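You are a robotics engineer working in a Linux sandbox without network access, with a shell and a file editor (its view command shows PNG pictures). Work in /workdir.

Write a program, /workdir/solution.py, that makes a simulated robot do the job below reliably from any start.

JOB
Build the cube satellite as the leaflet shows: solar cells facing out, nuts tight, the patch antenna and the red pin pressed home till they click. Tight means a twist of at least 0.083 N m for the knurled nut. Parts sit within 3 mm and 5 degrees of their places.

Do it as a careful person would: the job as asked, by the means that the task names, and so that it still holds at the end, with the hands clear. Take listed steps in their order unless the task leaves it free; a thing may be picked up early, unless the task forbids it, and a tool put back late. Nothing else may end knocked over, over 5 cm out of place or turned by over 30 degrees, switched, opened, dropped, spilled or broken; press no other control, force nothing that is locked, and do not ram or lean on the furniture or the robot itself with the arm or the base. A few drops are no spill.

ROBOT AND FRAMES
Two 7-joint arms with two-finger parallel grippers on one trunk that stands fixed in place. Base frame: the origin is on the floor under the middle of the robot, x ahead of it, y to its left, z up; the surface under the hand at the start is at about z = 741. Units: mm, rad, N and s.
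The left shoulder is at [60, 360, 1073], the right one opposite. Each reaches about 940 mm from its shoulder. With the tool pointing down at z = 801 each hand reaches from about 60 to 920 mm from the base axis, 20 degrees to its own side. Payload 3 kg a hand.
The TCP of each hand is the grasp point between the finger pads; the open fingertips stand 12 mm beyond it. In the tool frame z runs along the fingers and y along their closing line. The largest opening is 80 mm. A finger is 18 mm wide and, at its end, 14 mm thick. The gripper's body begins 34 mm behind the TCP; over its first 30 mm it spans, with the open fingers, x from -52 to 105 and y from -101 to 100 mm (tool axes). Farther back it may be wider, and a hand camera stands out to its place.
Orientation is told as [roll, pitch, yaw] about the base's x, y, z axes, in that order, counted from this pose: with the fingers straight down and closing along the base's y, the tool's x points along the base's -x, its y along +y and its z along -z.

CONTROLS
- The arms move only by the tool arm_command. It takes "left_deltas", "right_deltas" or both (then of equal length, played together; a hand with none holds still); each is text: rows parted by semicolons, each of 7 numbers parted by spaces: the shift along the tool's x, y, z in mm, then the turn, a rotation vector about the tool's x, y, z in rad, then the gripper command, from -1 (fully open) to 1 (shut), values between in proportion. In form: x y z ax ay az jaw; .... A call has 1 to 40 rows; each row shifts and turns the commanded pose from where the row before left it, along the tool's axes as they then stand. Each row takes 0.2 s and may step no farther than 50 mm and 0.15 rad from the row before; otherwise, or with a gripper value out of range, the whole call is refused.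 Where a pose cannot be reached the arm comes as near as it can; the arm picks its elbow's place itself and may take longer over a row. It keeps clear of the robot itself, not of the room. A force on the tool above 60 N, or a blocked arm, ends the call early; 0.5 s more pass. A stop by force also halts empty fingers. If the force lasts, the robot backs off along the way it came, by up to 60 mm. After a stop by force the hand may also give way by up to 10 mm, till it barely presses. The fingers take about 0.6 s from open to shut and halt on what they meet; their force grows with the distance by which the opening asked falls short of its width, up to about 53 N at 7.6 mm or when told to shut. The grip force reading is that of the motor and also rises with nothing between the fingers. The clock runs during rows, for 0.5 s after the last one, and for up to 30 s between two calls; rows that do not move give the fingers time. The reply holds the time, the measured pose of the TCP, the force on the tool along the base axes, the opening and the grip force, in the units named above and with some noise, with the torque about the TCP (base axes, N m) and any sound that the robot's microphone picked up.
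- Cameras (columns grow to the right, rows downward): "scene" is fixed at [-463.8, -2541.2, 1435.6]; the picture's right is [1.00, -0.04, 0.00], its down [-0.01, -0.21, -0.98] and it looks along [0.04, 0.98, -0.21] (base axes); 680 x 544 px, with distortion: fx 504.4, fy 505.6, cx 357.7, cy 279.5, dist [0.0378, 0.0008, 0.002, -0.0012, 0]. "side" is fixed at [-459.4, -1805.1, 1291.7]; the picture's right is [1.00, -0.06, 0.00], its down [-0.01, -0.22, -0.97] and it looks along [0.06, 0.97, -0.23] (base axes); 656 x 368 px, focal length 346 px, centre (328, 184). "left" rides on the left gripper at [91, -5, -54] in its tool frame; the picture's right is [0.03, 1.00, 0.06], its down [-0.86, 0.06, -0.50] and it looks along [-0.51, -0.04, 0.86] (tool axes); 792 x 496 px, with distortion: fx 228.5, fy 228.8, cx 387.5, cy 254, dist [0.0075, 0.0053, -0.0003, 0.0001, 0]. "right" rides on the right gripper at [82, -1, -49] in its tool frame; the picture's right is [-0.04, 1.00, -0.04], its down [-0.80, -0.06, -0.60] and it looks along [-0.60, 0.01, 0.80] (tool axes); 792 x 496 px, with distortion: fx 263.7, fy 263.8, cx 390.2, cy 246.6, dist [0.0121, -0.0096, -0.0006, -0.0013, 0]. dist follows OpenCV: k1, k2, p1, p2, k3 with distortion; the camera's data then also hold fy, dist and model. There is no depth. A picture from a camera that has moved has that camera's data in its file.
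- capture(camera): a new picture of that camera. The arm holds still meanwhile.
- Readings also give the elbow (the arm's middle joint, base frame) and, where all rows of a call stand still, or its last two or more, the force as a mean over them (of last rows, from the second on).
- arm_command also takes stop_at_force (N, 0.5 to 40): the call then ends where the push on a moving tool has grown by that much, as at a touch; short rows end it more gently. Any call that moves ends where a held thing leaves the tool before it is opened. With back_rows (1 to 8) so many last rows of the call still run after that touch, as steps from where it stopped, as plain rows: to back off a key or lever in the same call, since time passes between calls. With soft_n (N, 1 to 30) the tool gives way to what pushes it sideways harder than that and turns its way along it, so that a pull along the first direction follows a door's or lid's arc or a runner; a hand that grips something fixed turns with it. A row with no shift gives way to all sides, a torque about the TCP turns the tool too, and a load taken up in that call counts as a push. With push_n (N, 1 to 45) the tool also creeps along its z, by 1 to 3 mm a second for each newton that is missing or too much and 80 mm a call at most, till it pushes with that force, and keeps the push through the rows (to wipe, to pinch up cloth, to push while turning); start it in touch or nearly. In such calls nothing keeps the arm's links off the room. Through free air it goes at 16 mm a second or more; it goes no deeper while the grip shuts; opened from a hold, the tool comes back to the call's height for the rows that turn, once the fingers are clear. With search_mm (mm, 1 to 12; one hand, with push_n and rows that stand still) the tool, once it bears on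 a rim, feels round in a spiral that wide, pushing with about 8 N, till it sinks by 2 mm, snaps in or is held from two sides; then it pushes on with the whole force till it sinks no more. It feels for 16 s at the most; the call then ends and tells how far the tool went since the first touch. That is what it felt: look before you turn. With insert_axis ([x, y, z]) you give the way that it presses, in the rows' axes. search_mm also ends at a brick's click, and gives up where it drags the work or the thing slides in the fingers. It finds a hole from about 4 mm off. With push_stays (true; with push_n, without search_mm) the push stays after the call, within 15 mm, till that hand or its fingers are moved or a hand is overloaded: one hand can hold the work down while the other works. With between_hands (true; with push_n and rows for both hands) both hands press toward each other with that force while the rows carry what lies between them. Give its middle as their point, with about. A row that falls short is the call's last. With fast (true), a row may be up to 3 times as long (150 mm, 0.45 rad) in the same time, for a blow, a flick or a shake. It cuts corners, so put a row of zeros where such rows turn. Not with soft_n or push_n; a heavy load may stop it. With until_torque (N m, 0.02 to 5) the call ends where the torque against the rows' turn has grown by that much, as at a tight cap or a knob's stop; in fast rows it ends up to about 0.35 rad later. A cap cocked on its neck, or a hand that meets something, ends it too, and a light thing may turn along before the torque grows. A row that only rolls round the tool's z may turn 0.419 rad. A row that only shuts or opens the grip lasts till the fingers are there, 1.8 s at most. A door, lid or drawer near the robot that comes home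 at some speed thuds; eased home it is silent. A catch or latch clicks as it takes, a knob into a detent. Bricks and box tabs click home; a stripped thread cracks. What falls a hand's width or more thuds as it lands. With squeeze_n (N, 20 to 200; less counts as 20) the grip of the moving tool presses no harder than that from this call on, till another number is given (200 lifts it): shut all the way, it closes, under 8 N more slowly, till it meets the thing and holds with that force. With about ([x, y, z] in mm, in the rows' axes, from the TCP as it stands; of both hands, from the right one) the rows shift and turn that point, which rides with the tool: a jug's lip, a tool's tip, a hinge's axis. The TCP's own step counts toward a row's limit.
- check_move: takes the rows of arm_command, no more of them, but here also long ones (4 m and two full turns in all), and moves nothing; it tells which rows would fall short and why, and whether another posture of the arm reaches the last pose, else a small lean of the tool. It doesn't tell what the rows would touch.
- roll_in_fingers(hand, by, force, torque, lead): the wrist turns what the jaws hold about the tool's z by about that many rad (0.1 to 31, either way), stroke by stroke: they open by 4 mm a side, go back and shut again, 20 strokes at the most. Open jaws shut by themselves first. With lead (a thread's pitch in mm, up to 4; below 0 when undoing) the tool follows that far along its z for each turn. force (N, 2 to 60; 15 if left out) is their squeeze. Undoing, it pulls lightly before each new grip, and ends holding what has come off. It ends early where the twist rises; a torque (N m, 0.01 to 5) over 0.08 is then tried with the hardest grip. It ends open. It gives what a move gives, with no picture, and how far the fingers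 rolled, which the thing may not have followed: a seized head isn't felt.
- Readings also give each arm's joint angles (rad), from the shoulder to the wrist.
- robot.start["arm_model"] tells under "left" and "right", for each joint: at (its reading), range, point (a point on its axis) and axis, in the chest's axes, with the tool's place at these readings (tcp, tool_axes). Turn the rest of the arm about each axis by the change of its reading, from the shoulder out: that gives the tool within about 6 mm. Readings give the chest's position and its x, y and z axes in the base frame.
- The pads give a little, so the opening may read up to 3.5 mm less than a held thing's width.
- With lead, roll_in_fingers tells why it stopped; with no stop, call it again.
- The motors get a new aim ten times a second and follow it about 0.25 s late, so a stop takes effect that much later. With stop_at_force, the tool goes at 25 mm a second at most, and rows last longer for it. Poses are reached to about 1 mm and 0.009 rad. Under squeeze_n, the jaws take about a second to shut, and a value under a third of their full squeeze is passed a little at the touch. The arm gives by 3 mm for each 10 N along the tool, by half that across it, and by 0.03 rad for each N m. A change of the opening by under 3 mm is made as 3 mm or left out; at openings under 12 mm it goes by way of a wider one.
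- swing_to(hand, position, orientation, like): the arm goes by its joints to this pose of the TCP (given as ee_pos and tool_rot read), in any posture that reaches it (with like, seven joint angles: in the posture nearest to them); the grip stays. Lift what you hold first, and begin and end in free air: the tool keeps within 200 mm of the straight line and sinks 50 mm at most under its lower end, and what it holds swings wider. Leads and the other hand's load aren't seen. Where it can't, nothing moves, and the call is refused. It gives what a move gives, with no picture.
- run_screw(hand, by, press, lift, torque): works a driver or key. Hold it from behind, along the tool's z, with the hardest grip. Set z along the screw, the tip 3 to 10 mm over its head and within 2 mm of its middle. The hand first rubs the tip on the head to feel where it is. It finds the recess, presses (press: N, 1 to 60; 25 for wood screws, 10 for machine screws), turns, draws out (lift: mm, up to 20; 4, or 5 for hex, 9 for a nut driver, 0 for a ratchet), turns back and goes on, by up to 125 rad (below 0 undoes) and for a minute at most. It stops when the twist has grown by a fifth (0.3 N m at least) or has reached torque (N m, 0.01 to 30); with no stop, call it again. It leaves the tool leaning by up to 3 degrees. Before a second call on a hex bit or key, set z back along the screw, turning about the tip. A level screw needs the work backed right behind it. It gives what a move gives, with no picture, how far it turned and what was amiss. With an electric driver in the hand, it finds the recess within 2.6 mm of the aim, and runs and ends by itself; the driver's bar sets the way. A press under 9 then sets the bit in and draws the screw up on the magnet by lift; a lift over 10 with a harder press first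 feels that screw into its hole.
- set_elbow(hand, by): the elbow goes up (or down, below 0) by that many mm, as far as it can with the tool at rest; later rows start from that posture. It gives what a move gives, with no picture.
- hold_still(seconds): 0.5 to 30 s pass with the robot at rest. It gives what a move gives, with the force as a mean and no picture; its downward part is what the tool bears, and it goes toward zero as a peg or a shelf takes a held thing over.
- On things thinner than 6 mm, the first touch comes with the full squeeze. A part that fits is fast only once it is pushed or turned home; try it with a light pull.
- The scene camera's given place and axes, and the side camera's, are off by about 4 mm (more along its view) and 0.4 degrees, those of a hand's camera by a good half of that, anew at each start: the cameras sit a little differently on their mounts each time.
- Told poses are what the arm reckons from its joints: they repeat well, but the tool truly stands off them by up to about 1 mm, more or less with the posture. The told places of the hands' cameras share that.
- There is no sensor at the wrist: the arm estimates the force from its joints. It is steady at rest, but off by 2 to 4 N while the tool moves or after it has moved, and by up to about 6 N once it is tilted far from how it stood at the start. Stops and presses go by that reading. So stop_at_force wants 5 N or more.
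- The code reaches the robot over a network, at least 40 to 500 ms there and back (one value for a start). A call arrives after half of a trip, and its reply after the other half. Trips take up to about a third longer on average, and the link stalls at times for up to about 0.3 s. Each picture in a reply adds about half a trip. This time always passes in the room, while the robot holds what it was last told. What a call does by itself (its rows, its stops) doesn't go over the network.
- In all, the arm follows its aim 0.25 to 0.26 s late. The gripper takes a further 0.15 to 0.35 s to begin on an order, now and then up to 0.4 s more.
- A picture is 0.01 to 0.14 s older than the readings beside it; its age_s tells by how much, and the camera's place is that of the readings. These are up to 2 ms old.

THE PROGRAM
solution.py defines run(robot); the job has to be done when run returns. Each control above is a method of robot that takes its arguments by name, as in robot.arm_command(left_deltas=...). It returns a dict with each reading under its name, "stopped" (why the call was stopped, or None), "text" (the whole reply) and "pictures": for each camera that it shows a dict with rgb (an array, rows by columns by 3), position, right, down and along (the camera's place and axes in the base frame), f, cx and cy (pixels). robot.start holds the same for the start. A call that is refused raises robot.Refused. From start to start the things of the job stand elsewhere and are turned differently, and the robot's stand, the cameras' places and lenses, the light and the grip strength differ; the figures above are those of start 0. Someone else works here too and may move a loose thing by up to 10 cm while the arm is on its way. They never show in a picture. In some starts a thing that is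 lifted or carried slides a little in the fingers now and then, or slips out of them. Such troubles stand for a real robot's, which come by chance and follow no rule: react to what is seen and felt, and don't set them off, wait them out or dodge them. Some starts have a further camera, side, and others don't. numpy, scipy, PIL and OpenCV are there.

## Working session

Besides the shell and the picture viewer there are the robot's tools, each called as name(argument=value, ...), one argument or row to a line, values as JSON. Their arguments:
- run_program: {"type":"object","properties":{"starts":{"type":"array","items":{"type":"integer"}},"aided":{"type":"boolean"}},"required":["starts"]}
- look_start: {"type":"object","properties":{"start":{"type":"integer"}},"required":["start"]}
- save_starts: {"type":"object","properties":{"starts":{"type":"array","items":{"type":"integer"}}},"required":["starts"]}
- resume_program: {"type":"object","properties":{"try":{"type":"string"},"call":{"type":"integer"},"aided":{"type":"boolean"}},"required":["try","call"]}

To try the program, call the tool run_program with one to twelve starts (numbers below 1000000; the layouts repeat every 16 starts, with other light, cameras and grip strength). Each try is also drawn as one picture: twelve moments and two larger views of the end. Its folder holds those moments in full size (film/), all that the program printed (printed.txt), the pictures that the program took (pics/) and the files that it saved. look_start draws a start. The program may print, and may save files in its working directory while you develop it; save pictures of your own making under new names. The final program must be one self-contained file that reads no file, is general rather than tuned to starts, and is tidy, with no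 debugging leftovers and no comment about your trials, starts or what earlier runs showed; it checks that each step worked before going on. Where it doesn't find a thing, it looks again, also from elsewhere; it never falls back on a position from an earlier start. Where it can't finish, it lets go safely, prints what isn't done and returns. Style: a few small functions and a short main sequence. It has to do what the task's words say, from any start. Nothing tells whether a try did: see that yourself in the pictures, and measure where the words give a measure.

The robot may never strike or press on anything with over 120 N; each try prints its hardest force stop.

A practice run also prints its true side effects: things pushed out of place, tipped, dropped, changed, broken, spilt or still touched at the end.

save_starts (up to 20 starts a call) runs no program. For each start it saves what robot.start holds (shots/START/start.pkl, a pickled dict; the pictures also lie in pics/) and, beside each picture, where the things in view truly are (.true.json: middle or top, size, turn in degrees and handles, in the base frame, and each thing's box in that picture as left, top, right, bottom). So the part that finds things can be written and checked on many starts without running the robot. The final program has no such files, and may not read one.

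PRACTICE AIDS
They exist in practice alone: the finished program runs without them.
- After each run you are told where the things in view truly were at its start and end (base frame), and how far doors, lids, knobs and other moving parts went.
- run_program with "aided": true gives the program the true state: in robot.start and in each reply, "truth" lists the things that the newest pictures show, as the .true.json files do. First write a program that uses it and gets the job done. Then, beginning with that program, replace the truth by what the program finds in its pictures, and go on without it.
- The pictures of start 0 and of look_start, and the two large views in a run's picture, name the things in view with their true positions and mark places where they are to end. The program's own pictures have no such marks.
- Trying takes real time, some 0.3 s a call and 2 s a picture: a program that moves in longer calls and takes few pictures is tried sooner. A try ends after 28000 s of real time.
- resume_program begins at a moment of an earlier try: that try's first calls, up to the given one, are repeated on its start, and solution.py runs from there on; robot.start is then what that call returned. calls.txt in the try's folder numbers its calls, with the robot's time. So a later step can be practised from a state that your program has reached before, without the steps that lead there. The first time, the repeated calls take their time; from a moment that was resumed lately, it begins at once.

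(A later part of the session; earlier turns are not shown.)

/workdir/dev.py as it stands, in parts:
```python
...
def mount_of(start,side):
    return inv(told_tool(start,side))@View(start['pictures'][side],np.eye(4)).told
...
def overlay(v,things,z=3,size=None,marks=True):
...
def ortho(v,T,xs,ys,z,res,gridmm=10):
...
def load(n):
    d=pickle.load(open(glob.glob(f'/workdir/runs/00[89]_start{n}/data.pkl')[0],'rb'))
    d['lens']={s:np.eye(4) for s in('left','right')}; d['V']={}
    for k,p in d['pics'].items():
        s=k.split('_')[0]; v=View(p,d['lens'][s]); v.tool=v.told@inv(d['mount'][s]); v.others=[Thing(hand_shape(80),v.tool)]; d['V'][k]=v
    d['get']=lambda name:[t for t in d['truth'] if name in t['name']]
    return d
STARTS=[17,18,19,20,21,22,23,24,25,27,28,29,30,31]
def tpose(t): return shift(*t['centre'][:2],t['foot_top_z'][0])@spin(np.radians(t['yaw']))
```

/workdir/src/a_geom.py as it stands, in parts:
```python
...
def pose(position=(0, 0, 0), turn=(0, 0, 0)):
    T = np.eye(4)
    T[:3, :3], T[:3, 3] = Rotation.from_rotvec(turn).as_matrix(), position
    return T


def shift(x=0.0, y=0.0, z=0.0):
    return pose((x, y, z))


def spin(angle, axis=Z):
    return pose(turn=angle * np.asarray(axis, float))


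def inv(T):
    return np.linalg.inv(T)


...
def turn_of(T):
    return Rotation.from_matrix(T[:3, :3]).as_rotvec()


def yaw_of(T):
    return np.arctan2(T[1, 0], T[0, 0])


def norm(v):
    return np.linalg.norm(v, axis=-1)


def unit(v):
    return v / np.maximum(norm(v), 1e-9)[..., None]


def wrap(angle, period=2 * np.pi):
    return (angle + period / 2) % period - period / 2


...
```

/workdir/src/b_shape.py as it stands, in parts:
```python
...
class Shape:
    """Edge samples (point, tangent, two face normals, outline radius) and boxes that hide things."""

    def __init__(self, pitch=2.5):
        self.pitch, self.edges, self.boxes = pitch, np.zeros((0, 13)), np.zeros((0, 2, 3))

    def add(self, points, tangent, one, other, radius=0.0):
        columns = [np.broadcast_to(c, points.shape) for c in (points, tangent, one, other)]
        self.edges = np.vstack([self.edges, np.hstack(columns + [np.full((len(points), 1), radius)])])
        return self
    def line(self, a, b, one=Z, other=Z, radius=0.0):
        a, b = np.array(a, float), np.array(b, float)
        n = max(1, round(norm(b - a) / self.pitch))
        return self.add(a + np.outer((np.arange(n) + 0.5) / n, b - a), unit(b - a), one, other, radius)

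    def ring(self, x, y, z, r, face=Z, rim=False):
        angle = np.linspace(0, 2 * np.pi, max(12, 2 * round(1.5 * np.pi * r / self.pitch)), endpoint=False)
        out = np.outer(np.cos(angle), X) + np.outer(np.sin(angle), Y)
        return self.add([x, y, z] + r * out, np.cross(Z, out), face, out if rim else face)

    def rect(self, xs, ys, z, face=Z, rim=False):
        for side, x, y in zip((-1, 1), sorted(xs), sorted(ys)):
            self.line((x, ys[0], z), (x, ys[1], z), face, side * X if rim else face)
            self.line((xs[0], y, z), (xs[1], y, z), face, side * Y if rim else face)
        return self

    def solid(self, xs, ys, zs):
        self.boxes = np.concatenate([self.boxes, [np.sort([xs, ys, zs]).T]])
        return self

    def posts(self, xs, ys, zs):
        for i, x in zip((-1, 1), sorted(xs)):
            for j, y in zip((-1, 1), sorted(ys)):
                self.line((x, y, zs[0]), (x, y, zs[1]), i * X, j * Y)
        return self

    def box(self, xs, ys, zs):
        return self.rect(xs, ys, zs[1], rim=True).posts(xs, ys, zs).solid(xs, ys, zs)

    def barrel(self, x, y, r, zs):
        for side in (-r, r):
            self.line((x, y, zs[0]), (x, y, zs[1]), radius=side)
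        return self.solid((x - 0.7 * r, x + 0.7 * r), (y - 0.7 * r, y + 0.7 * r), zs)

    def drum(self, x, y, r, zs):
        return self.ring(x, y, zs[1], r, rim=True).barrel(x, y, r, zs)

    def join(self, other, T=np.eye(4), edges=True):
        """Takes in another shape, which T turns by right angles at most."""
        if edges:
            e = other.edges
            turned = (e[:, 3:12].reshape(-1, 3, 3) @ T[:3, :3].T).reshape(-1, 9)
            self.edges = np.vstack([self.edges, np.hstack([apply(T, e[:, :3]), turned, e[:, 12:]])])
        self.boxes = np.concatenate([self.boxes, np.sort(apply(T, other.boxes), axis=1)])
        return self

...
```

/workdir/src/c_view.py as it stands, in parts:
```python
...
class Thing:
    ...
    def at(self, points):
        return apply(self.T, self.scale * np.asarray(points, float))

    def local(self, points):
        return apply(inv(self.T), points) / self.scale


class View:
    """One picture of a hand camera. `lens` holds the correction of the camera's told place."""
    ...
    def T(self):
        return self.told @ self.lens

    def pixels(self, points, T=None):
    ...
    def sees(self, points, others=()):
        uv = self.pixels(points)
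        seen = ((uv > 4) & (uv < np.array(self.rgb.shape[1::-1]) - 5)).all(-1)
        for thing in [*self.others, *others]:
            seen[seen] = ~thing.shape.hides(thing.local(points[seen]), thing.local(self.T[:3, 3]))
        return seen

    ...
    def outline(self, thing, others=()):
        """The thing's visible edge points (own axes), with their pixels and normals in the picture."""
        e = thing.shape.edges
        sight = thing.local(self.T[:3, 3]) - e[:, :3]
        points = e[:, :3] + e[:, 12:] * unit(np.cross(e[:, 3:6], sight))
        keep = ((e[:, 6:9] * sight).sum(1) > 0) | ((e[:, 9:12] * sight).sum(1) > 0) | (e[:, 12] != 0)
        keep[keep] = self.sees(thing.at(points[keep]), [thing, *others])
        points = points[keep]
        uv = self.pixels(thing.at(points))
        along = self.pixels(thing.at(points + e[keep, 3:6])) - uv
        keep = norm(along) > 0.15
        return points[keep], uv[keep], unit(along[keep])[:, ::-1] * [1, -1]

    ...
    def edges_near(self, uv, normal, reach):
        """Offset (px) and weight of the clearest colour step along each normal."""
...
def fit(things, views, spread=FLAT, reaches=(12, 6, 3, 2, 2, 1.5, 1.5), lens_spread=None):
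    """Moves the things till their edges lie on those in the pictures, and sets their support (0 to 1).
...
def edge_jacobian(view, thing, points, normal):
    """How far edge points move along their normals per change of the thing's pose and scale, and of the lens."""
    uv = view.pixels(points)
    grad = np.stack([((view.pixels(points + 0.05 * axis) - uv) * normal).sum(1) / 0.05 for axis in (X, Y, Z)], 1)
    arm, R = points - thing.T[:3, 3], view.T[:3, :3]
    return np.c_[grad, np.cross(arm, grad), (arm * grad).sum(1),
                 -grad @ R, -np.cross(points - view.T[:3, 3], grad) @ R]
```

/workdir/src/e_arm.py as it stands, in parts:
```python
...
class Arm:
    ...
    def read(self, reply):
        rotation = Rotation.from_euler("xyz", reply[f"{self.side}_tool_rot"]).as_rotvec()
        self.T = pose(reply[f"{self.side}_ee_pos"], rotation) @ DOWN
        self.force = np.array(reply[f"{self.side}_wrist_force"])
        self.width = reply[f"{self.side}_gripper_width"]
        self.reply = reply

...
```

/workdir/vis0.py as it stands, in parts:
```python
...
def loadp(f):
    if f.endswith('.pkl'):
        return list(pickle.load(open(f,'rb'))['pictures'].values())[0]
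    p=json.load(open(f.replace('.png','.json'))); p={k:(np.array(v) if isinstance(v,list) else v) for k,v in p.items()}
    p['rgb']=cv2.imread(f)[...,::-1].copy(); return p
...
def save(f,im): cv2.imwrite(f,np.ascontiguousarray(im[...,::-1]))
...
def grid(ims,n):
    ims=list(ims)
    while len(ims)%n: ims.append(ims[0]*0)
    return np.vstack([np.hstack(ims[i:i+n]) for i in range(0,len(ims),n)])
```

View /workdir/v/t.png

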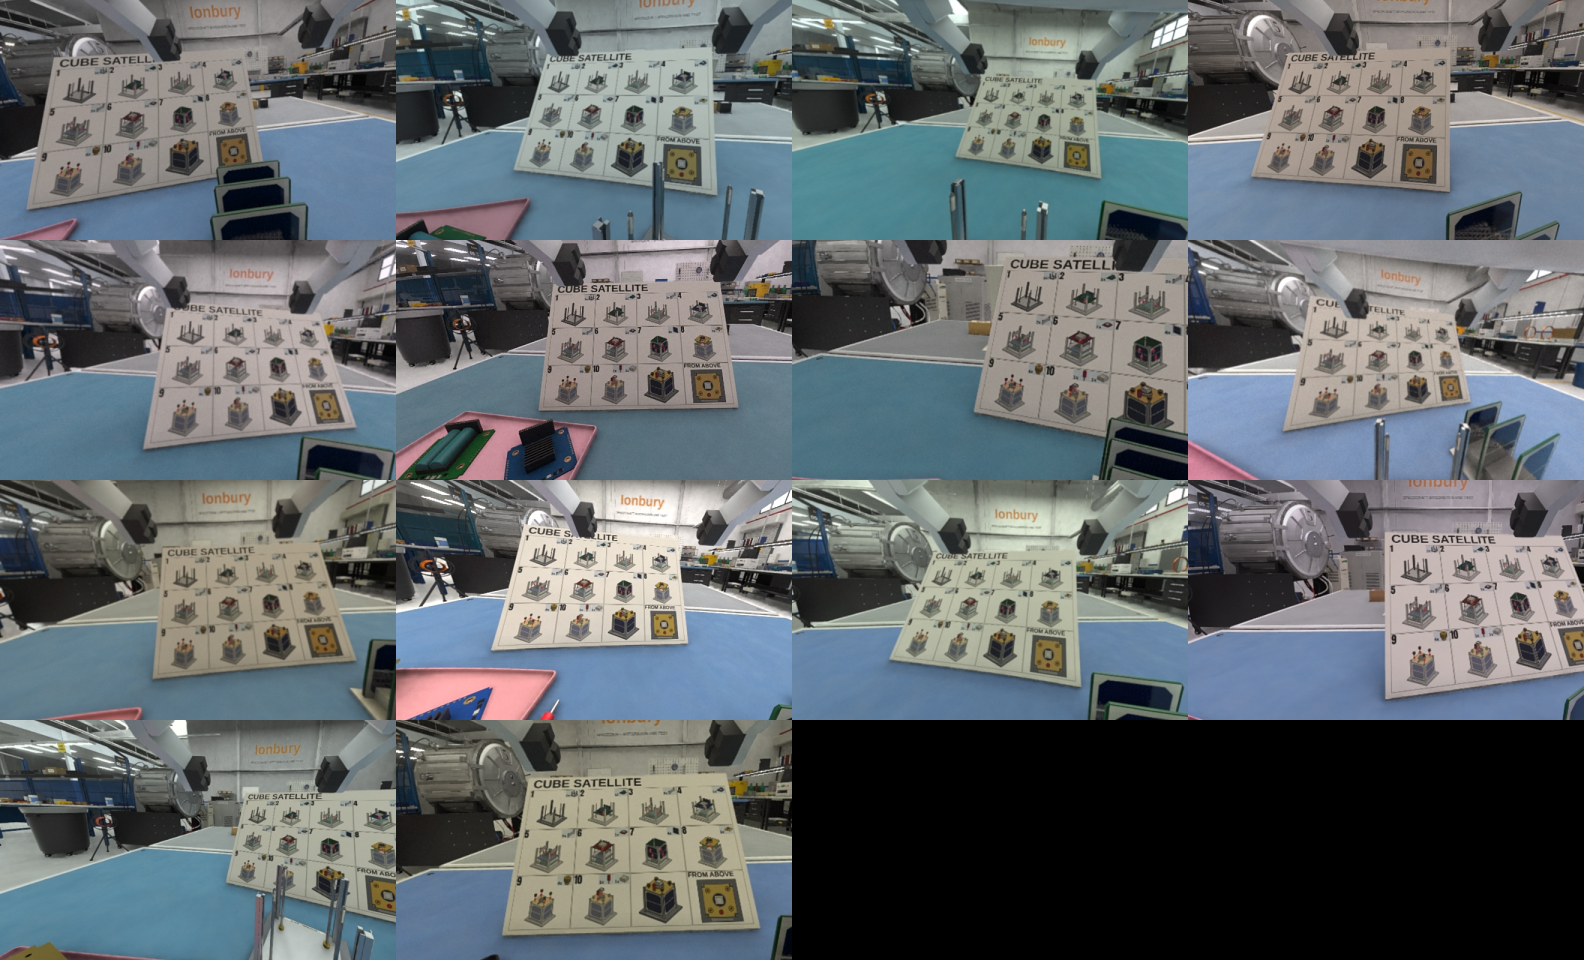

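```bash
cd /workdir && cat > src/d_parts.py <<'E'


# ---------------------------------------------------------------- the kit, at its nominal size

RODS = np.array([(-33, 30), (33, 34), (-33, -30), (33, -26)], float)
ROD_TIP, RAIL_TOP = 128.0, 120.2
QUARTERS = [spin(k * np.pi / 2) for k in range(4)]


def frame_shape():
    frame = Shape(3).box((-65, 65), (-65, 65), (0, 6.1)).box((-50, 50), (-50, 50), (6.1, 15.4))
    frame.join(Shape(1.5).box((-24.6, 24.6), (37.5, 42.5), (15.4, 20)))
    rail = Shape(1).rect((44.7, 50), (44.7, 50), RAIL_TOP, rim=True).rect((41.6, 44.7), (41.6, 44.7), RAIL_TOP, rim=True)
    rail.solid((44.7, 50), (44.7, 50), (15.4, RAIL_TOP)).solid((41.6, 44.7), (41.6, 44.7), (15.4, RAIL_TOP))
    rail.solid((42, 50), (42, 50), (15.4, RAIL_TOP - 8))
    for quarter in QUARTERS:
        frame.join(rail, quarter).join(Shape(3).line((65, -65, 0), (65, 65, 0), X, X), quarter)
    for x, y in RODS:
        frame.join(Shape(1.5).ring(x, y, 19.5, 4.5, rim=True)).barrel(x, y, 1.9, (19.5, ROD_TIP - 3))
    return frame


def plate_shape(half, notch, top, thickness):
    side = Shape(2).line((half, -notch, top), (half, notch, top), Z, X)
    side.solid((-half, half), (-notch, notch), (top - thickness, top))
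    for y in (-notch, notch):
        side.line((notch, y, top), (half, y, top))
    plate = Shape(1.5)
    for quarter in QUARTERS:
        plate.join(side, quarter)
    return plate


def board_shape(header):
    board = plate_shape(44, 40, 2, 2).box((-24, 24), (37.4, 42.6), (2, header))
    for x, y in RODS:
        board.ring(x, y, 2.2, 4.9).ring(x, y, 2.2, 2.2)
    return board


def battery_shape():
    cells = Shape(1.5).barrel(-9.3, 11.3, 9.3, (-30, 30)).barrel(9.3, 11.3, 9.3, (-30, 30))
    return board_shape(29.4).join(cells, spin(np.pi / 2, X)).solid((-18, 18), (-30, 30), (2, 15))


def deck_shape():
    deck = plate_shape(50, 41, 29.7, 2).drum(0, 0, 20.4, (29.7, 42.5)).box((-3, 3), (-3, 3), (42.5, 49))
    deck.drum(0, -36, 5.4, (29.7, 35.4)).ring(0, -36, 35.4, 3.3)
    for x, y in RODS:
        deck.ring(x, y, 29.7, 2.15).barrel(x, y, 5, (0, 27.7))
    return deck


def spacer_shape():
    spacer = Shape(1.5).solid((-3, 3), (-26, 26), (0, 23))
    for side in (-1, 1):
        spacer.ring(0, 30 * side, 27.8, 5, rim=True).ring(0, 30 * side, 27.3, 2.4)
        spacer.solid((-4, 4), (26 * side, 34 * side), (0, 27)).line((3 * side, -24, 23), (3 * side, 24, 23), Z, side * X)
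    return spacer


def panel_shape():
    flat = Shape(2).rect((-44, 44), (0, 94), 1, rim=True).solid((-44, 44), (0, 94), (-1, 1))
    for side in (-1, 1):
        flat.line((36 * side, 15, 1), (36 * side, 79, 1)).line((-28, 46.8 + 39.8 * side, 1), (28, 46.8 + 39.8 * side, 1))
    return Shape().join(flat, spin(np.pi / 2, X))


def rack_shape():
    rack = Shape(3).box((-50, 50), (-90, 90), (0, 4)).join(Shape(1.5).drum(0, -75, 8.8, (4, 24)).ring(0, -75, 24, 2.8))
    return rack.line((-30, -62, 24), (30, -62, 24), Z, -Y).solid((-30, 30), (-62, 85), (4, 24))


def nut_shape():
    return Shape(1).ring(0, 0, 17, 7.5, rim=True).ring(0, 0, 17, 2.1).solid((-5.5, 5.5), (-5.5, 5.5), (0, 17))


def patch_shape():
    return Shape(1.5).box((-12.5, 12.5), (-12.5, 12.5), (0, 11.8)).rect((-9, 9), (-9, 9), 12)


def pin_shape():
    return Shape(1).barrel(0, 0, 2.5, (0, 14)).drum(0, 0, 7, (18, 44))
E
cat > t6.py <<'E'
from dev import *
import time
FS=frame_shape(); print(len(FS.edges),len(FS.boxes))
out={}
for n in STARTS:
    d=load(n); t=d['get']('frame')[0]; row=[]
    for s in('left','right'):
        t0=time.time()
        F=Thing(FS,tpose(t)@shift(1,-1,2),.97); V=[v for k,v in d['V'].items() if k.startswith(s) and('cal' in k or 'mid' in k)]
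        fit([F],V,(5,5,8,1e-4,1e-4,.05,.03),(10,6,3,3,2,2,1.5,1.5,1.5),lens_spread=(3,.006))
        L=d['lens'][s]
        print(n,s[0],(F.T[:3,3]-tpose(t)[:3,3]).round(1),'%.2f'%np.degrees(wrap(yaw_of(F.T)-np.radians(t['yaw']))),'size %.2f/%d'%(F.scale*130,t['size'][0]),'sup %.2f'%F.support,L[:3,3].round(1),(turn_of(L)*1e3).round(1),'%.1fs'%(time.time()-t0))
        out[n,s]=(L.copy(),F.T,F.scale)
pickle.dump(out,open('cals.pkl','wb'))
E
python3 t6.py
```

```text
1100 19
17 l [0.4 0.2 0.4] -0.05 size 126.20/128 sup 0.66 [0.9 0.1 5.4] [ 5.8  3.2 -4.4] 0.6s
17 r [1.  0.3 1.8] -0.48 size 126.78/128 sup 0.69 [2.  3.2 3.5] [-0.  2.  2.] 0.5s
18 l [ 0.7  1.6 -1.5] 0.14 size 125.18/125 sup 0.65 [ 0.7 -3.   1.5] [-4.  -1.  -2.4] 0.6s
18 r [-0.2  0.7  1. ] 0.25 size 125.33/125 sup 0.61 [-1.1 -1.6 -0.2] [ 0.  -1.1 -0.3] 0.5s
19 l [0.4 0.2 1.9] 0.38 size 123.69/125 sup 0.66 [1.4 0.8 1.9] [-2.4  6.2 -0.9] 0.5s
19 r [-0.2  0.1  0.7] 0.43 size 124.70/125 sup 0.61 [-1.5  0.4  3.1] [-0.3  0.   3.2] 0.5s
20 l [-0.1 -1.1 -3.6] 0.47 size 126.61/122 sup 0.39 [-1.8 -2.3 -0.5] [ 2.8  8.9 -5.9] 0.5s
20 r [-0.4  1.7 -4.5] -0.27 size 128.63/122 sup 0.39 [ 0.9 -3.  -4.9] [-7.6 -4.7  7.3] 0.5s
21 l [ 0.4 -0.4 -1.1] -0.07 size 128.52/127 sup 0.61 [ 0.2 -2.  -0.6] [-0.3  5.1  1.9] 0.5s
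21 r [0.4 0.2 0.8] -0.15 size 127.26/127 sup 0.70 [2.9 1.2 1.9] [0.8 2.3 5.2] 0.6s
22 l [-0.7 -1.3 -8.7] -2.61 size 128.57/120 sup 0.29 [ 2.8 -1.6  1.8] [  6.9 -16.3  44.6] 0.6s
22 r [-0.2 -3.4 -0.7] -0.68 size 123.91/120 sup 0.34 [ 2.1 -2.9  2.2] [-12.  -17.2   5.7] 0.6s
23 l [-0.1  0.7  2.1] -0.12 size 123.35/123 sup 0.41 [-0.6 -1.2  2. ] [-3.7  4.   1.3] 0.6s
23 r [-0.3  0.9  1.7] -0.52 size 122.11/123 sup 0.75 [-1.8  1.2  3.6] [-2.2 -1.4  2.5] 0.6s
24 l [ 0.1  0.1 -0.8] 0.26 size 128.76/128 sup 0.67 [-2.4 -1.9 -3.7] [-2.   0.9 -4.4] 0.6s
24 r [ 0.  -0.2  0. ] 0.17 size 128.18/128 sup 0.67 [ 2.7  0.1 -1.2] [-2.1 -2.9 -0.3] 0.5s
25 l [ 0.2 -0.2 -2.8] 0.05 size 128.20/129 sup 0.56 [-0.1 -0.6  3.9] [ 1.4  1.9 -2.3] 0.6s
25 r [-0.5 -0.2  1.3] -0.11 size 127.34/129 sup 0.63 [-0.4  2.4  2.5] [-2.4  0.   2. ] 0.5s
27 l [-0.  -0.1  0.9] 0.21 size 128.48/130 sup 0.71 [-0.6 -0.  -0.3] [3.6 2.5 1.4] 0.6s
27 r [ 0.  -0.4  0.2] -0.25 size 127.21/130 sup 0.47 [0.2 1.6 1.6] [5.8 1.2 2.8] 0.6s
28 l [-0.5 -0.4 -1.3] -0.40 size 129.78/129 sup 0.63 [-1.1 -0.1  0.1] [-0.7  1.3  5.4] 0.5s
28 r [-0.6 -0.   1.1] -0.33 size 128.51/129 sup 0.62 [ 2.  -0.7 -3.9] [-2.4 -1.2  3.1] 0.5s
29 l [-0.8 -1.   1.5] 0.02 size 125.86/126 sup 0.75 [ 0.5  0.8 -0.1] [-7.2 -0.  -2.9] 0.5s
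29 r [-0.1 -0.7  0.9] 0.11 size 126.21/126 sup 0.66 [ 1.   1.8 -1.2] [-2.8  2.2  5.2] 0.5s
30 l [-0.4 -0.3  2.8] 0.14 size 124.60/126 sup 0.70 [ 2.3 -1.9 -0.5] [-4.3  5.3  2.3] 0.5s
30 r [-0.4 -0.5  1.3] 0.20 size 124.85/126 sup 0.64 [-1.9 -3.1  2.9] [ 0.  -0.3 -0.2] 0.5s
31 l [ 0.4 -0.7  0.6] 0.10 size 126.55/127 sup 0.63 [ 0.9 -0.8  2.5] [ 3.5 -4.   1.9] 0.6s
31 r [ 0.1 -0.6  1.1] 0.15 size 126.07/127 sup 0.71 [ 1.7 -0.7  0.1] [-3.   4.  -2.7] 0.5s
```

```bash
cd /workdir && cat > t6.py <<'E'
from dev import *
import time
FS=frame_shape()
out={}
for n in STARTS:
    d=load(n); t=d['get']('frame')[0]; row=[]
    for s in('left','right'):
        t0=time.time()
        F=Thing(FS,tpose(t),t['size'][0]/130); V=[v for k,v in d['V'].items() if k.startswith(s) and('cal' in k or 'mid' in k)]
        fit([F],V,(5,5,1,1e-4,1e-4,.05,.003),(10,6,3,3,2,2),lens_spread=(3,.006))
        fit([F],V,(5,5,8,1e-4,1e-4,.05,.03),(3,)*8+(2,)*12,lens_spread=(3,.006))
        L=d['lens'][s]
        print(n,s[0],(F.T[:3,3]-tpose(t)[:3,3]).round(1),'%.2f'%np.degrees(wrap(yaw_of(F.T)-np.radians(t['yaw']))),'size %.2f/%d'%(F.scale*130,t['size'][0]),'sup %.2f'%F.support,L[:3,3].round(1),(turn_of(L)*1e3).round(1))
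        out[n,s]=(L.copy(),F.T,F.scale)
        if n==23 and s=='left': ims=[overlay(v,[F],size=760) for v in (V[1],V[3])]
save('v/t.png',grid(ims,2))
pickle.dump(out,open('cals.pkl','wb'))
E
python3 t6.py
```

```text
17 l [0.4 0.2 1. ] -0.20 size 127.12/128 sup 0.70 [ 1.2 -1.7  4.5] [-0.7  1.8 -3.5]
17 r [1.  0.3 2. ] -0.49 size 127.05/128 sup 0.71 [2.2 3.  3.7] [-0.9  1.1  1.9]
18 l [0.5 1.6 1.7] 0.12 size 124.48/125 sup 0.67 [ 0.9 -1.1  0.2] [-2.3 -1.6 -2.1]
18 r [-0.1  0.7  0.7] 0.24 size 125.26/125 sup 0.61 [-1.1 -1.8 -0.1] [ 0.  -1.1 -0.2]
19 l [0.3 0.1 1.5] 0.37 size 123.83/125 sup 0.66 [1.4 0.6 1.6] [-2.   6.2 -0.7]
19 r [-0.1  0.1  0.8] 0.46 size 124.65/125 sup 0.61 [-1.5  0.5  3.1] [-0.2  0.1  3.1]
20 l [-0.2 -0.4  1.4] 0.70 size 121.42/122 sup 0.74 [ 0.1 -0.8 -0.7] [ 1.9  4.9 -3.4]
20 r [-1.3  0.2  0.9] 0.46 size 121.16/122 sup 0.67 [ 0.7 -1.3 -1.2] [-3.8 -4.1  1.2]
21 l [ 0.4 -0.4  1.3] -0.12 size 127.46/127 sup 0.63 [ 0.4 -2.1  0.7] [-3.3  4.4  2.6]
21 r [0.4 0.2 0.9] -0.15 size 127.34/127 sup 0.69 [2.9 0.8 1.9] [-0.6  2.   5.3]
22 l [-0.1 -0.1  1.3] 0.19 size 119.40/120 sup 0.75 [-0.4 -2.  -2.6] [-2.2  0.3 -0.4]
22 r [ 0.1 -1.   0.1] -0.18 size 119.89/120 sup 0.66 [0.9 1.4 1.5] [-3.9 -2.6  1.7]
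23 l [-0.   0.6  0.9] -0.32 size 122.37/123 sup 0.67 [-0.4  0.5  0.9] [1.6 3.  2.5]
23 r [-0.3  0.8  1.7] -0.51 size 122.06/123 sup 0.75 [-1.9  1.2  3.6] [-2.2 -0.9  2.3]
24 l [ 0.1  0.1 -0.8] 0.28 size 128.78/128 sup 0.67 [-2.4 -1.9 -3.8] [-1.9  1.1 -4.5]
24 r [-0.  -0.2  0.3] 0.19 size 128.21/128 sup 0.66 [ 2.8  0.  -1.2] [-2.8 -3.2 -0.3]
25 l [ 0.2 -0.3 -0.2] -0.22 size 128.34/129 sup 0.63 [ 0.6 -1.4  4. ] [-3.6 -2.1  0. ]
25 r [-0.3 -0.   2.7] -0.29 size 127.64/129 sup 0.70 [-0.5  2.4  3.2] [-3.2  0.3  4. ]
27 l [ 0.1 -0.2  1.4] 0.14 size 129.38/130 sup 0.77 [-0.6 -2.  -0.5] [-3.1  2.   2. ]
27 r [-0.3 -0.1  1.1] -0.04 size 129.00/130 sup 0.58 [ 0.3 -1.7  1.1] [-4.2  2.3  2. ]
28 l [-0.8 -0.3 -0. ] -0.21 size 128.88/129 sup 0.71 [-1.4 -2.5  4. ] [-7.1  2.6  2.1]
28 r [-0.6 -0.   1.1] -0.32 size 128.60/129 sup 0.61 [ 2.  -0.8 -3.9] [-2.7 -1.3  2.9]
29 l [-0.7 -1.   1.5] 0.03 size 125.87/126 sup 0.75 [ 0.5  0.9 -0.2] [-7.1  0.  -3. ]
29 r [-0.1 -0.7  0.9] 0.08 size 126.07/126 sup 0.66 [ 1.1  2.  -1.2] [-2.2  1.8  5.8]
30 l [-0.5 -0.3  2.9] 0.16 size 124.49/126 sup 0.68 [ 2.3 -1.9 -0.4] [-4.3  5.5  2.4]
30 r [-0.3 -0.5  1.2] 0.21 size 124.90/126 sup 0.64 [-1.9 -3.1  2.8] [-0.  -0.2 -0.2]
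31 l [ 0.4 -0.7  1. ] 0.09 size 126.73/127 sup 0.66 [ 1.1 -1.5  2.3] [ 0.7 -4.9  1.1]
31 r [ 0.1 -0.6  1.1] 0.15 size 126.03/127 sup 0.71 [ 1.8 -0.7  0.1] [-3.   3.8 -2.7]
```

View /workdir/v/t.png

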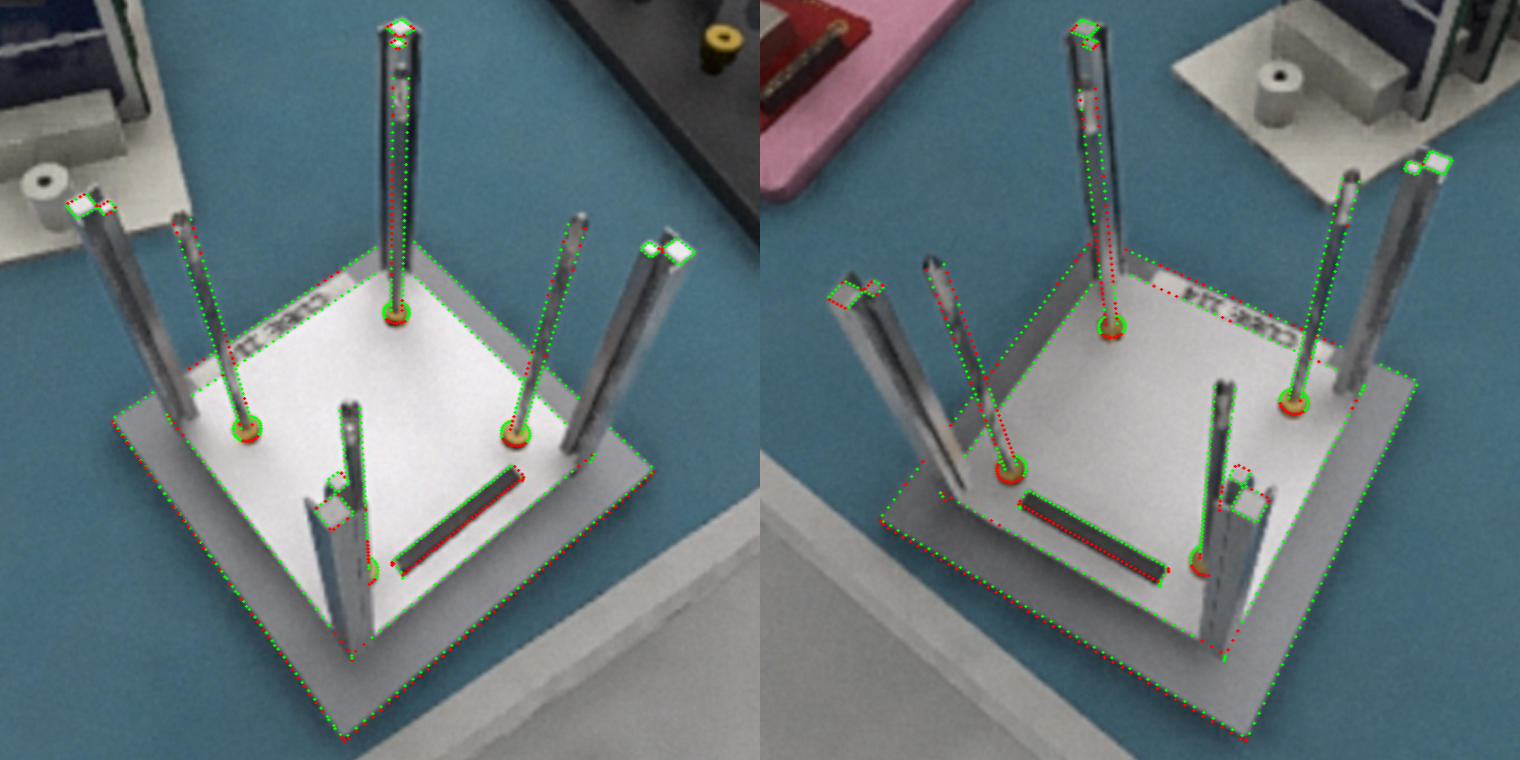

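```bash
cd /workdir && python3 - <<'E'
import re
s=open('src/b_shape.py').read()
a=s.index('    def ring('); b=s.index('    def solid(')
s=s[:a]+'''    def ring(self, x, y, z, r, side=0):
        """A level circle: all of it, or only its near (side 1) or far (side -1) half as seen."""
        angle = np.linspace(0, 2 * np.pi, max(12, 2 * round(np.pi * r / self.pitch)), endpoint=False)
        out = np.outer(np.cos(angle), X) + np.outer(np.sin(angle), Y)
        return self.add([x, y, z] + r * out, np.cross(Z, out), side * out)

    def rect(self, xs, ys, z, side=0):
        for sign, x, y in zip((-1, 1), sorted(xs), sorted(ys)):
            self.line((x, ys[0], z), (x, ys[1], z), side * sign * X)
            self.line((xs[0], y, z), (xs[1], y, z), side * sign * Y)
        return self

'''+s[b:]
a=s.index('    def posts('); b=s.index('    def barrel(')
s=s[:a]+'''    def box(self, xs, ys, zs, plain=False):
        """A plain box has no visible edge between its top and its sides."""
        for x in xs:
            for y in ys:
                self.line((x, y, zs[0]), (x, y, zs[1]))
        return self.rect(xs, ys, zs[1], -plain).rect(xs, ys, zs[0], 1).solid(xs, ys, zs)

'''+s[b:]
s=s.replace('''    def drum(self, x, y, r, zs):
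        return self.ring(x, y, zs[1], r, rim=True).barrel(x, y, r, zs)''','''    def drum(self, x, y, r, zs, plain=False):
        return self.ring(x, y, zs[1], r, -plain).ring(x, y, zs[0], r, 1).barrel(x, y, r, zs)''')
a=s.index('    """Edge samples'); b=s.index('    def ring(')
s=s[:a]+'''    """Edge samples (point, tangent, side seen from, outline radius) and boxes that hide things."""

    def __init__(self, pitch=2.5):
        self.pitch, self.edges, self.boxes = pitch, np.zeros((0, 10)), np.zeros((0, 2, 3))

    def add(self, points, tangent, side, radius=0.0):
        columns = [np.broadcast_to(c, points.shape) for c in (points, tangent, side)]
        self.edges = np.vstack([self.edges, np.hstack(columns + [np.full((len(points), 1), radius)])])
        return self

    def line(self, a, b, side=0.0, radius=0.0):
        a, b = np.array(a, float), np.array(b, float)
        n = max(1, round(norm(b - a) / self.pitch))
        return self.add(a + np.outer((np.arange(n) + 0.5) / n, b - a), unit(b - a), side, radius)

'''+s[b:]
s=s.replace("(e[:, 3:12].reshape(-1, 3, 3) @ T[:3, :3].T).reshape(-1, 9)","(e[:, 3:9].reshape(-1, 2, 3) @ T[:3, :3].T).reshape(-1, 6)").replace("turned, e[:, 12:]]","turned, e[:, 9:]]")
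open('src/b_shape.py','w').write(s)
s=open('src/c_view.py').read()
s=s.replace("e[:, 12:] * unit","e[:, 9:] * unit").replace("keep = ((e[:, 6:9] * sight).sum(1) > 0) | ((e[:, 9:12] * sight).sum(1) > 0) | (e[:, 12] != 0)","keep = (e[:, 6:9] * sight).sum(1) >= 0")
open('src/c_view.py','w').write(s)
E
cat > bundle.py <<'E'
from dev import *
def bundle(fn,P,sets,iters=8,reach=2,psig=.7,verbose=True):
    """sets: list of dict(thing,views,spread,lens_spread,others)"""
    names=list(P); p=np.array([P[k] for k in names],float); p0=p.copy()
    for s in sets:
        s.setdefault('T0',s['thing'].T.copy()); s.setdefault('s0',s['thing'].scale); s.setdefault('L0',s['views'][0].lens.copy())
    for it in range(iters):
        S=fn(**dict(zip(names,p))); dS=[]
        for i in range(len(p)):
            for h in(1e-3,-1e-3):
                q=p.copy(); q[i]+=h; e=fn(**dict(zip(names,q))).edges
                if len(e)==len(S.edges): dS.append((e-S.edges)/h); break
        dS=np.array(dS); Hp=np.eye(len(p))/psig**2*30; gp=-(p-p0)/psig**2*30; back=[]; sup=[]
        for s in sets:
            t=s['thing']; t.shape=S; L=s['views'][0].lens
            sig=np.r_[s['spread'],np.repeat(s.get('lens_spread') or(1e-6,1e-6),3)]; dl=inv(s['L0'])@L
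            st=np.r_[t.T[:3,3]-s['T0'][:3,3],turn_of(t.T@inv(s['T0'])),t.scale/s['s0']-1,dl[:3,3],turn_of(dl)]
            n=13+len(p); H=np.zeros((n,n)); g=np.zeros(n); H[:13,:13]=np.diag(sig**-2.); g[:13]=-st/sig**2
            for v in s['views']:
                e=S.edges; sight=t.local(v.T[:3,3])-e[:,:3]; out=unit(np.cross(e[:,3:6],sight)); pts=e[:,:3]+e[:,9:]*out
                keep=(e[:,6:9]*sight).sum(1)>=0; keep[keep]=v.sees(t.at(pts[keep]),[t,*s.get('others',[])])
                idx=np.flatnonzero(keep)
                if len(idx)<3: continue
                W=t.at(pts[idx]); uv=v.pixels(W); al=v.pixels(t.at(pts[idx]+e[idx,3:6]))-uv; k=norm(al)>.15
                idx,W,uv,nr=idx[k],W[k],uv[k],unit(al[k])[:,::-1]*[1,-1]
                o,w=v.edges_near(uv,nr,reach); J=edge_jacobian(v,t,W,nr)
                dp=(dS[:,idx,:3]+dS[:,idx,9:]*out[idx])@t.T[:3,:3].T*t.scale
                J=np.c_[J,(dp*J[:,:3]).sum(-1).T]; sup.append((w*(abs(o)<.5)).mean()); w=w/(1+(o/(.3*reach))**2)**2/.6**2
                H+=J.T@(J*w[:,None]); g+=J.T@(w*o)
            A=np.linalg.inv(H[:13,:13]); B=H[:13,13:]; Hp+=H[13:,13:]-B.T@A@B; gp+=g[13:]-B.T@A@g[:13]; back.append((A,B,g[:13]))
        d=np.linalg.solve(Hp,gp); p+=d
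        for s,(A,B,g) in zip(sets,back):
            x=A@(g-B@d); t=s['thing']; t.T=shift(*(t.T[:3,3]+x[:3]))@pose(turn=x[3:6])@shift(*-t.T[:3,3])@t.T; t.scale*=1+x[6]
            if s.get('lens_spread'): s['views'][0].lens[:]=s['views'][0].lens@pose(x[7:10],x[10:])
        if verbose and(it in(0,iters//2,iters-1)): print(it,'%.3f'%np.mean(sup),' '.join('%s=%.2f'%a for a in zip(names,p)))
    return dict(zip(names,p))
E
cat > t7.py <<'E'
from bundle import *
def fs(b,bz,pl,pz,sx,sy0,sy1,sz,r0,r1,r2,rz,sr,soz,rr,ax,ay,by,cy,dy):
    frame = Shape(3).box((-b, b), (-b, b), (0, bz)).rect((-pl, pl), (-pl, pl), pz).solid((-pl, pl), (-pl, pl), (bz, pz))
    frame.join(Shape(1.5).box((-sx, sx), (sy0, sy1), (pz, sz),True))
    rail = Shape(1).rect((r1, r2), (r1, r2), rz).rect((r0, r1), (r0, r1), rz)
    rail.solid((r1, r2), (r1, r2), (15.4, rz)).solid((r0, r1), (r0, r1), (15.4, rz)).solid((42, 50), (42, 50), (15.4, rz - 8))
    for quarter in QUARTERS: frame.join(rail, quarter)
    for x, y in [(-ax,ay),(ax,by),(-ax,cy),(ax,dy)]:
        frame.join(Shape(1.5).drum(x, y, sr, (pz,soz),True)).barrel(x, y, rr, (19.5, ROD_TIP - 3))
    return frame
P=dict(b=65,bz=6.1,pl=50,pz=15.4,sx=24.6,sy0=37.5,sy1=42.5,sz=20,r0=41.6,r1=44.7,r2=50,rz=120.2,sr=4.5,soz=19.5,rr=1.9,ax=33,ay=30,by=34,cy=-30,dy=-26)
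C=pickle.load(open('cals.pkl','rb')); sets=[]
for n in STARTS:
    d=load(n); t=d['get']('frame')[0]
    for s in('left','right'):
        L,T,sc=C[n,s]; d['lens'][s][:]=L; V=[v for k,v in d['V'].items() if k.startswith(s) and('cal' in k or 'mid' in k)]
        for v in V: v.rgb=np.empty(v.rgb.shape[:2]+(0,))
        sets.append(dict(n=(n,s),thing=Thing(None,T,sc),views=V,spread=(5,5,.15,1e-4,1e-4,.05,.0006),lens_spread=(2,.004),T0=tpose(t),s0=t['size'][0]/130,L0=np.eye(4)))
P=bundle(fs,P,sets,24)
for s in sets:
    F=s['thing']; fit([F],s['views'],(5,5,8,1e-4,1e-4,.05,.03),(2,)*12,lens_spread=(3,.006)); L=s['views'][0].lens
    C[s['n']]=(L.copy(),F.T,F.scale)
print('dz',np.array([s['thing'].T[2,3]-s['T0'][2,3] for s in sets]).round(1)); print('dsize',np.array([(s['thing'].scale-s['s0'])*130 for s in sets]).round(1))
A=np.array([np.r_[s['views'][0].lens[:3,3],1e3*turn_of(s['views'][0].lens)] for s in sets]); print(A.mean(0),A.std(0))
pickle.dump(C,open('cals2.pkl','wb'))
E
sed -i 's/, rim=True//g; s/, Z, side \* X)/)/; s/top), Z, X)/top))/; s/, Z, -Y)/)/' src/d_parts.py && time python3 t7.py
```

```text
0 0.597 b=64.54 bz=6.88 pl=49.92 pz=16.12 sx=24.04 sy0=37.31 sy1=42.23 sz=20.41 r0=41.46 r1=44.56 r2=49.84 rz=120.58 sr=4.33 soz=20.32 rr=1.85 ax=32.97 ay=29.96 by=33.96 cy=-29.95 dy=-25.98
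12 0.649 b=64.37 bz=6.80 pl=49.96 pz=16.15 sx=23.65 sy0=37.26 sy1=42.16 sz=20.32 r0=41.41 r1=44.59 r2=49.83 rz=120.78 sr=4.24 soz=20.39 rr=1.80 ax=33.04 ay=30.02 by=34.01 cy=-30.02 dy=-26.05
23 0.649 b=64.37 bz=6.80 pl=49.96 pz=16.15 sx=23.65 sy0=37.26 sy1=42.16 sz=20.32 r0=41.41 r1=44.59 r2=49.83 rz=120.78 sr=4.24 soz=20.40 rr=1.80 ax=33.04 ay=30.02 by=34.01 cy=-30.02 dy=-26.05
dz [ 0.3  1.6  0.3 -0.6 -0.1  0.6  0.5  0.7  0.6  0.1  0.5 -0.4  0.2  0.9 -1.3 -0.4 -0.8  2.3  0.5  0.5 -0.8  1.   0.5  0.4  2.1  0.2  0.1  0.4]
dsize [-0.6 -0.5  0.1  0.5 -0.1 -0.1 -0.1 -0.6  0.9  0.7 -0.2  0.3 -0.1 -0.4  1.2  0.5 -0.2 -1.  -0.  -0.7  0.5 -0.1  0.1  0.4 -0.9 -0.5  0.1 -0.8]
[ 0.287 -0.365  0.817 -1.378  1.197  0.871] [1.409 1.539 2.316 2.241 2.859 2.509]
real	0m53.380s
user	1m5.576s
sys	0m0.882s
```

```bash
cd /workdir
cat > t8.py <<'E'
from dev import *
st=pickle.load(open('shots/0/start.pkl','rb')); mount=mount_of(st,'right'); lens,F=pickle.load(open('cal0b.pkl','rb'))
from vis0 import crop
ims=[]
for f in('004_start0/s0','004_start0/s2','004_start0/s3','002_start0/g'):
    p=loadp(f'runs/{f}.pkl')
    r=p['rgb'].astype(int); m=(r[...,0]>2.2*r[...,1])&(r[...,0]>90); n,l,s,c=cv2.connectedComponentsWithStats(m.astype(np.uint8))
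    v=View(p,lens); uv=v.pixels(np.array([840,-278,748.])); i=1+np.argmin(norm(c[1:]-uv)); u,w=c[i].astype(int)
    im=cv2.copyMakeBorder(p['rgb'],50,50,50,50,0)[w+15:w+85,u+15:u+85][::-1,::-1]; ims.append(cv2.resize(im,(380,380),interpolation=cv2.INTER_CUBIC))
C=pickle.load(open('cals2.pkl','rb')); d=load(19); t=d['get']('safety')[0]; print(t['size'],t['foot_top_z'],t['centre'])
for s in('left','right'): d['lens'][s][:]=C[19,s][0]
T=shift(*t['centre'])@spin(np.radians(t['yaw']))@np.diag([.96]*3+[1])
vs=sorted([v for v in d['V'].values() if v.sees(T[None,:3,3])[0]],key=lambda v:norm(v.T[:3,3]-T[:3,3]))
ims+=[ortho(v,T,(-31.66,31.66),(-31.66,31.66),0,6,5)[:380,:380] for v in vs[:4]]
save('v/t.png',grid(ims,4))
E
python3 t8.py
```

```text
[13.0, 13.0, 42.0] [747.0, 761.0] [630.0, -38.0, 754.0]
```

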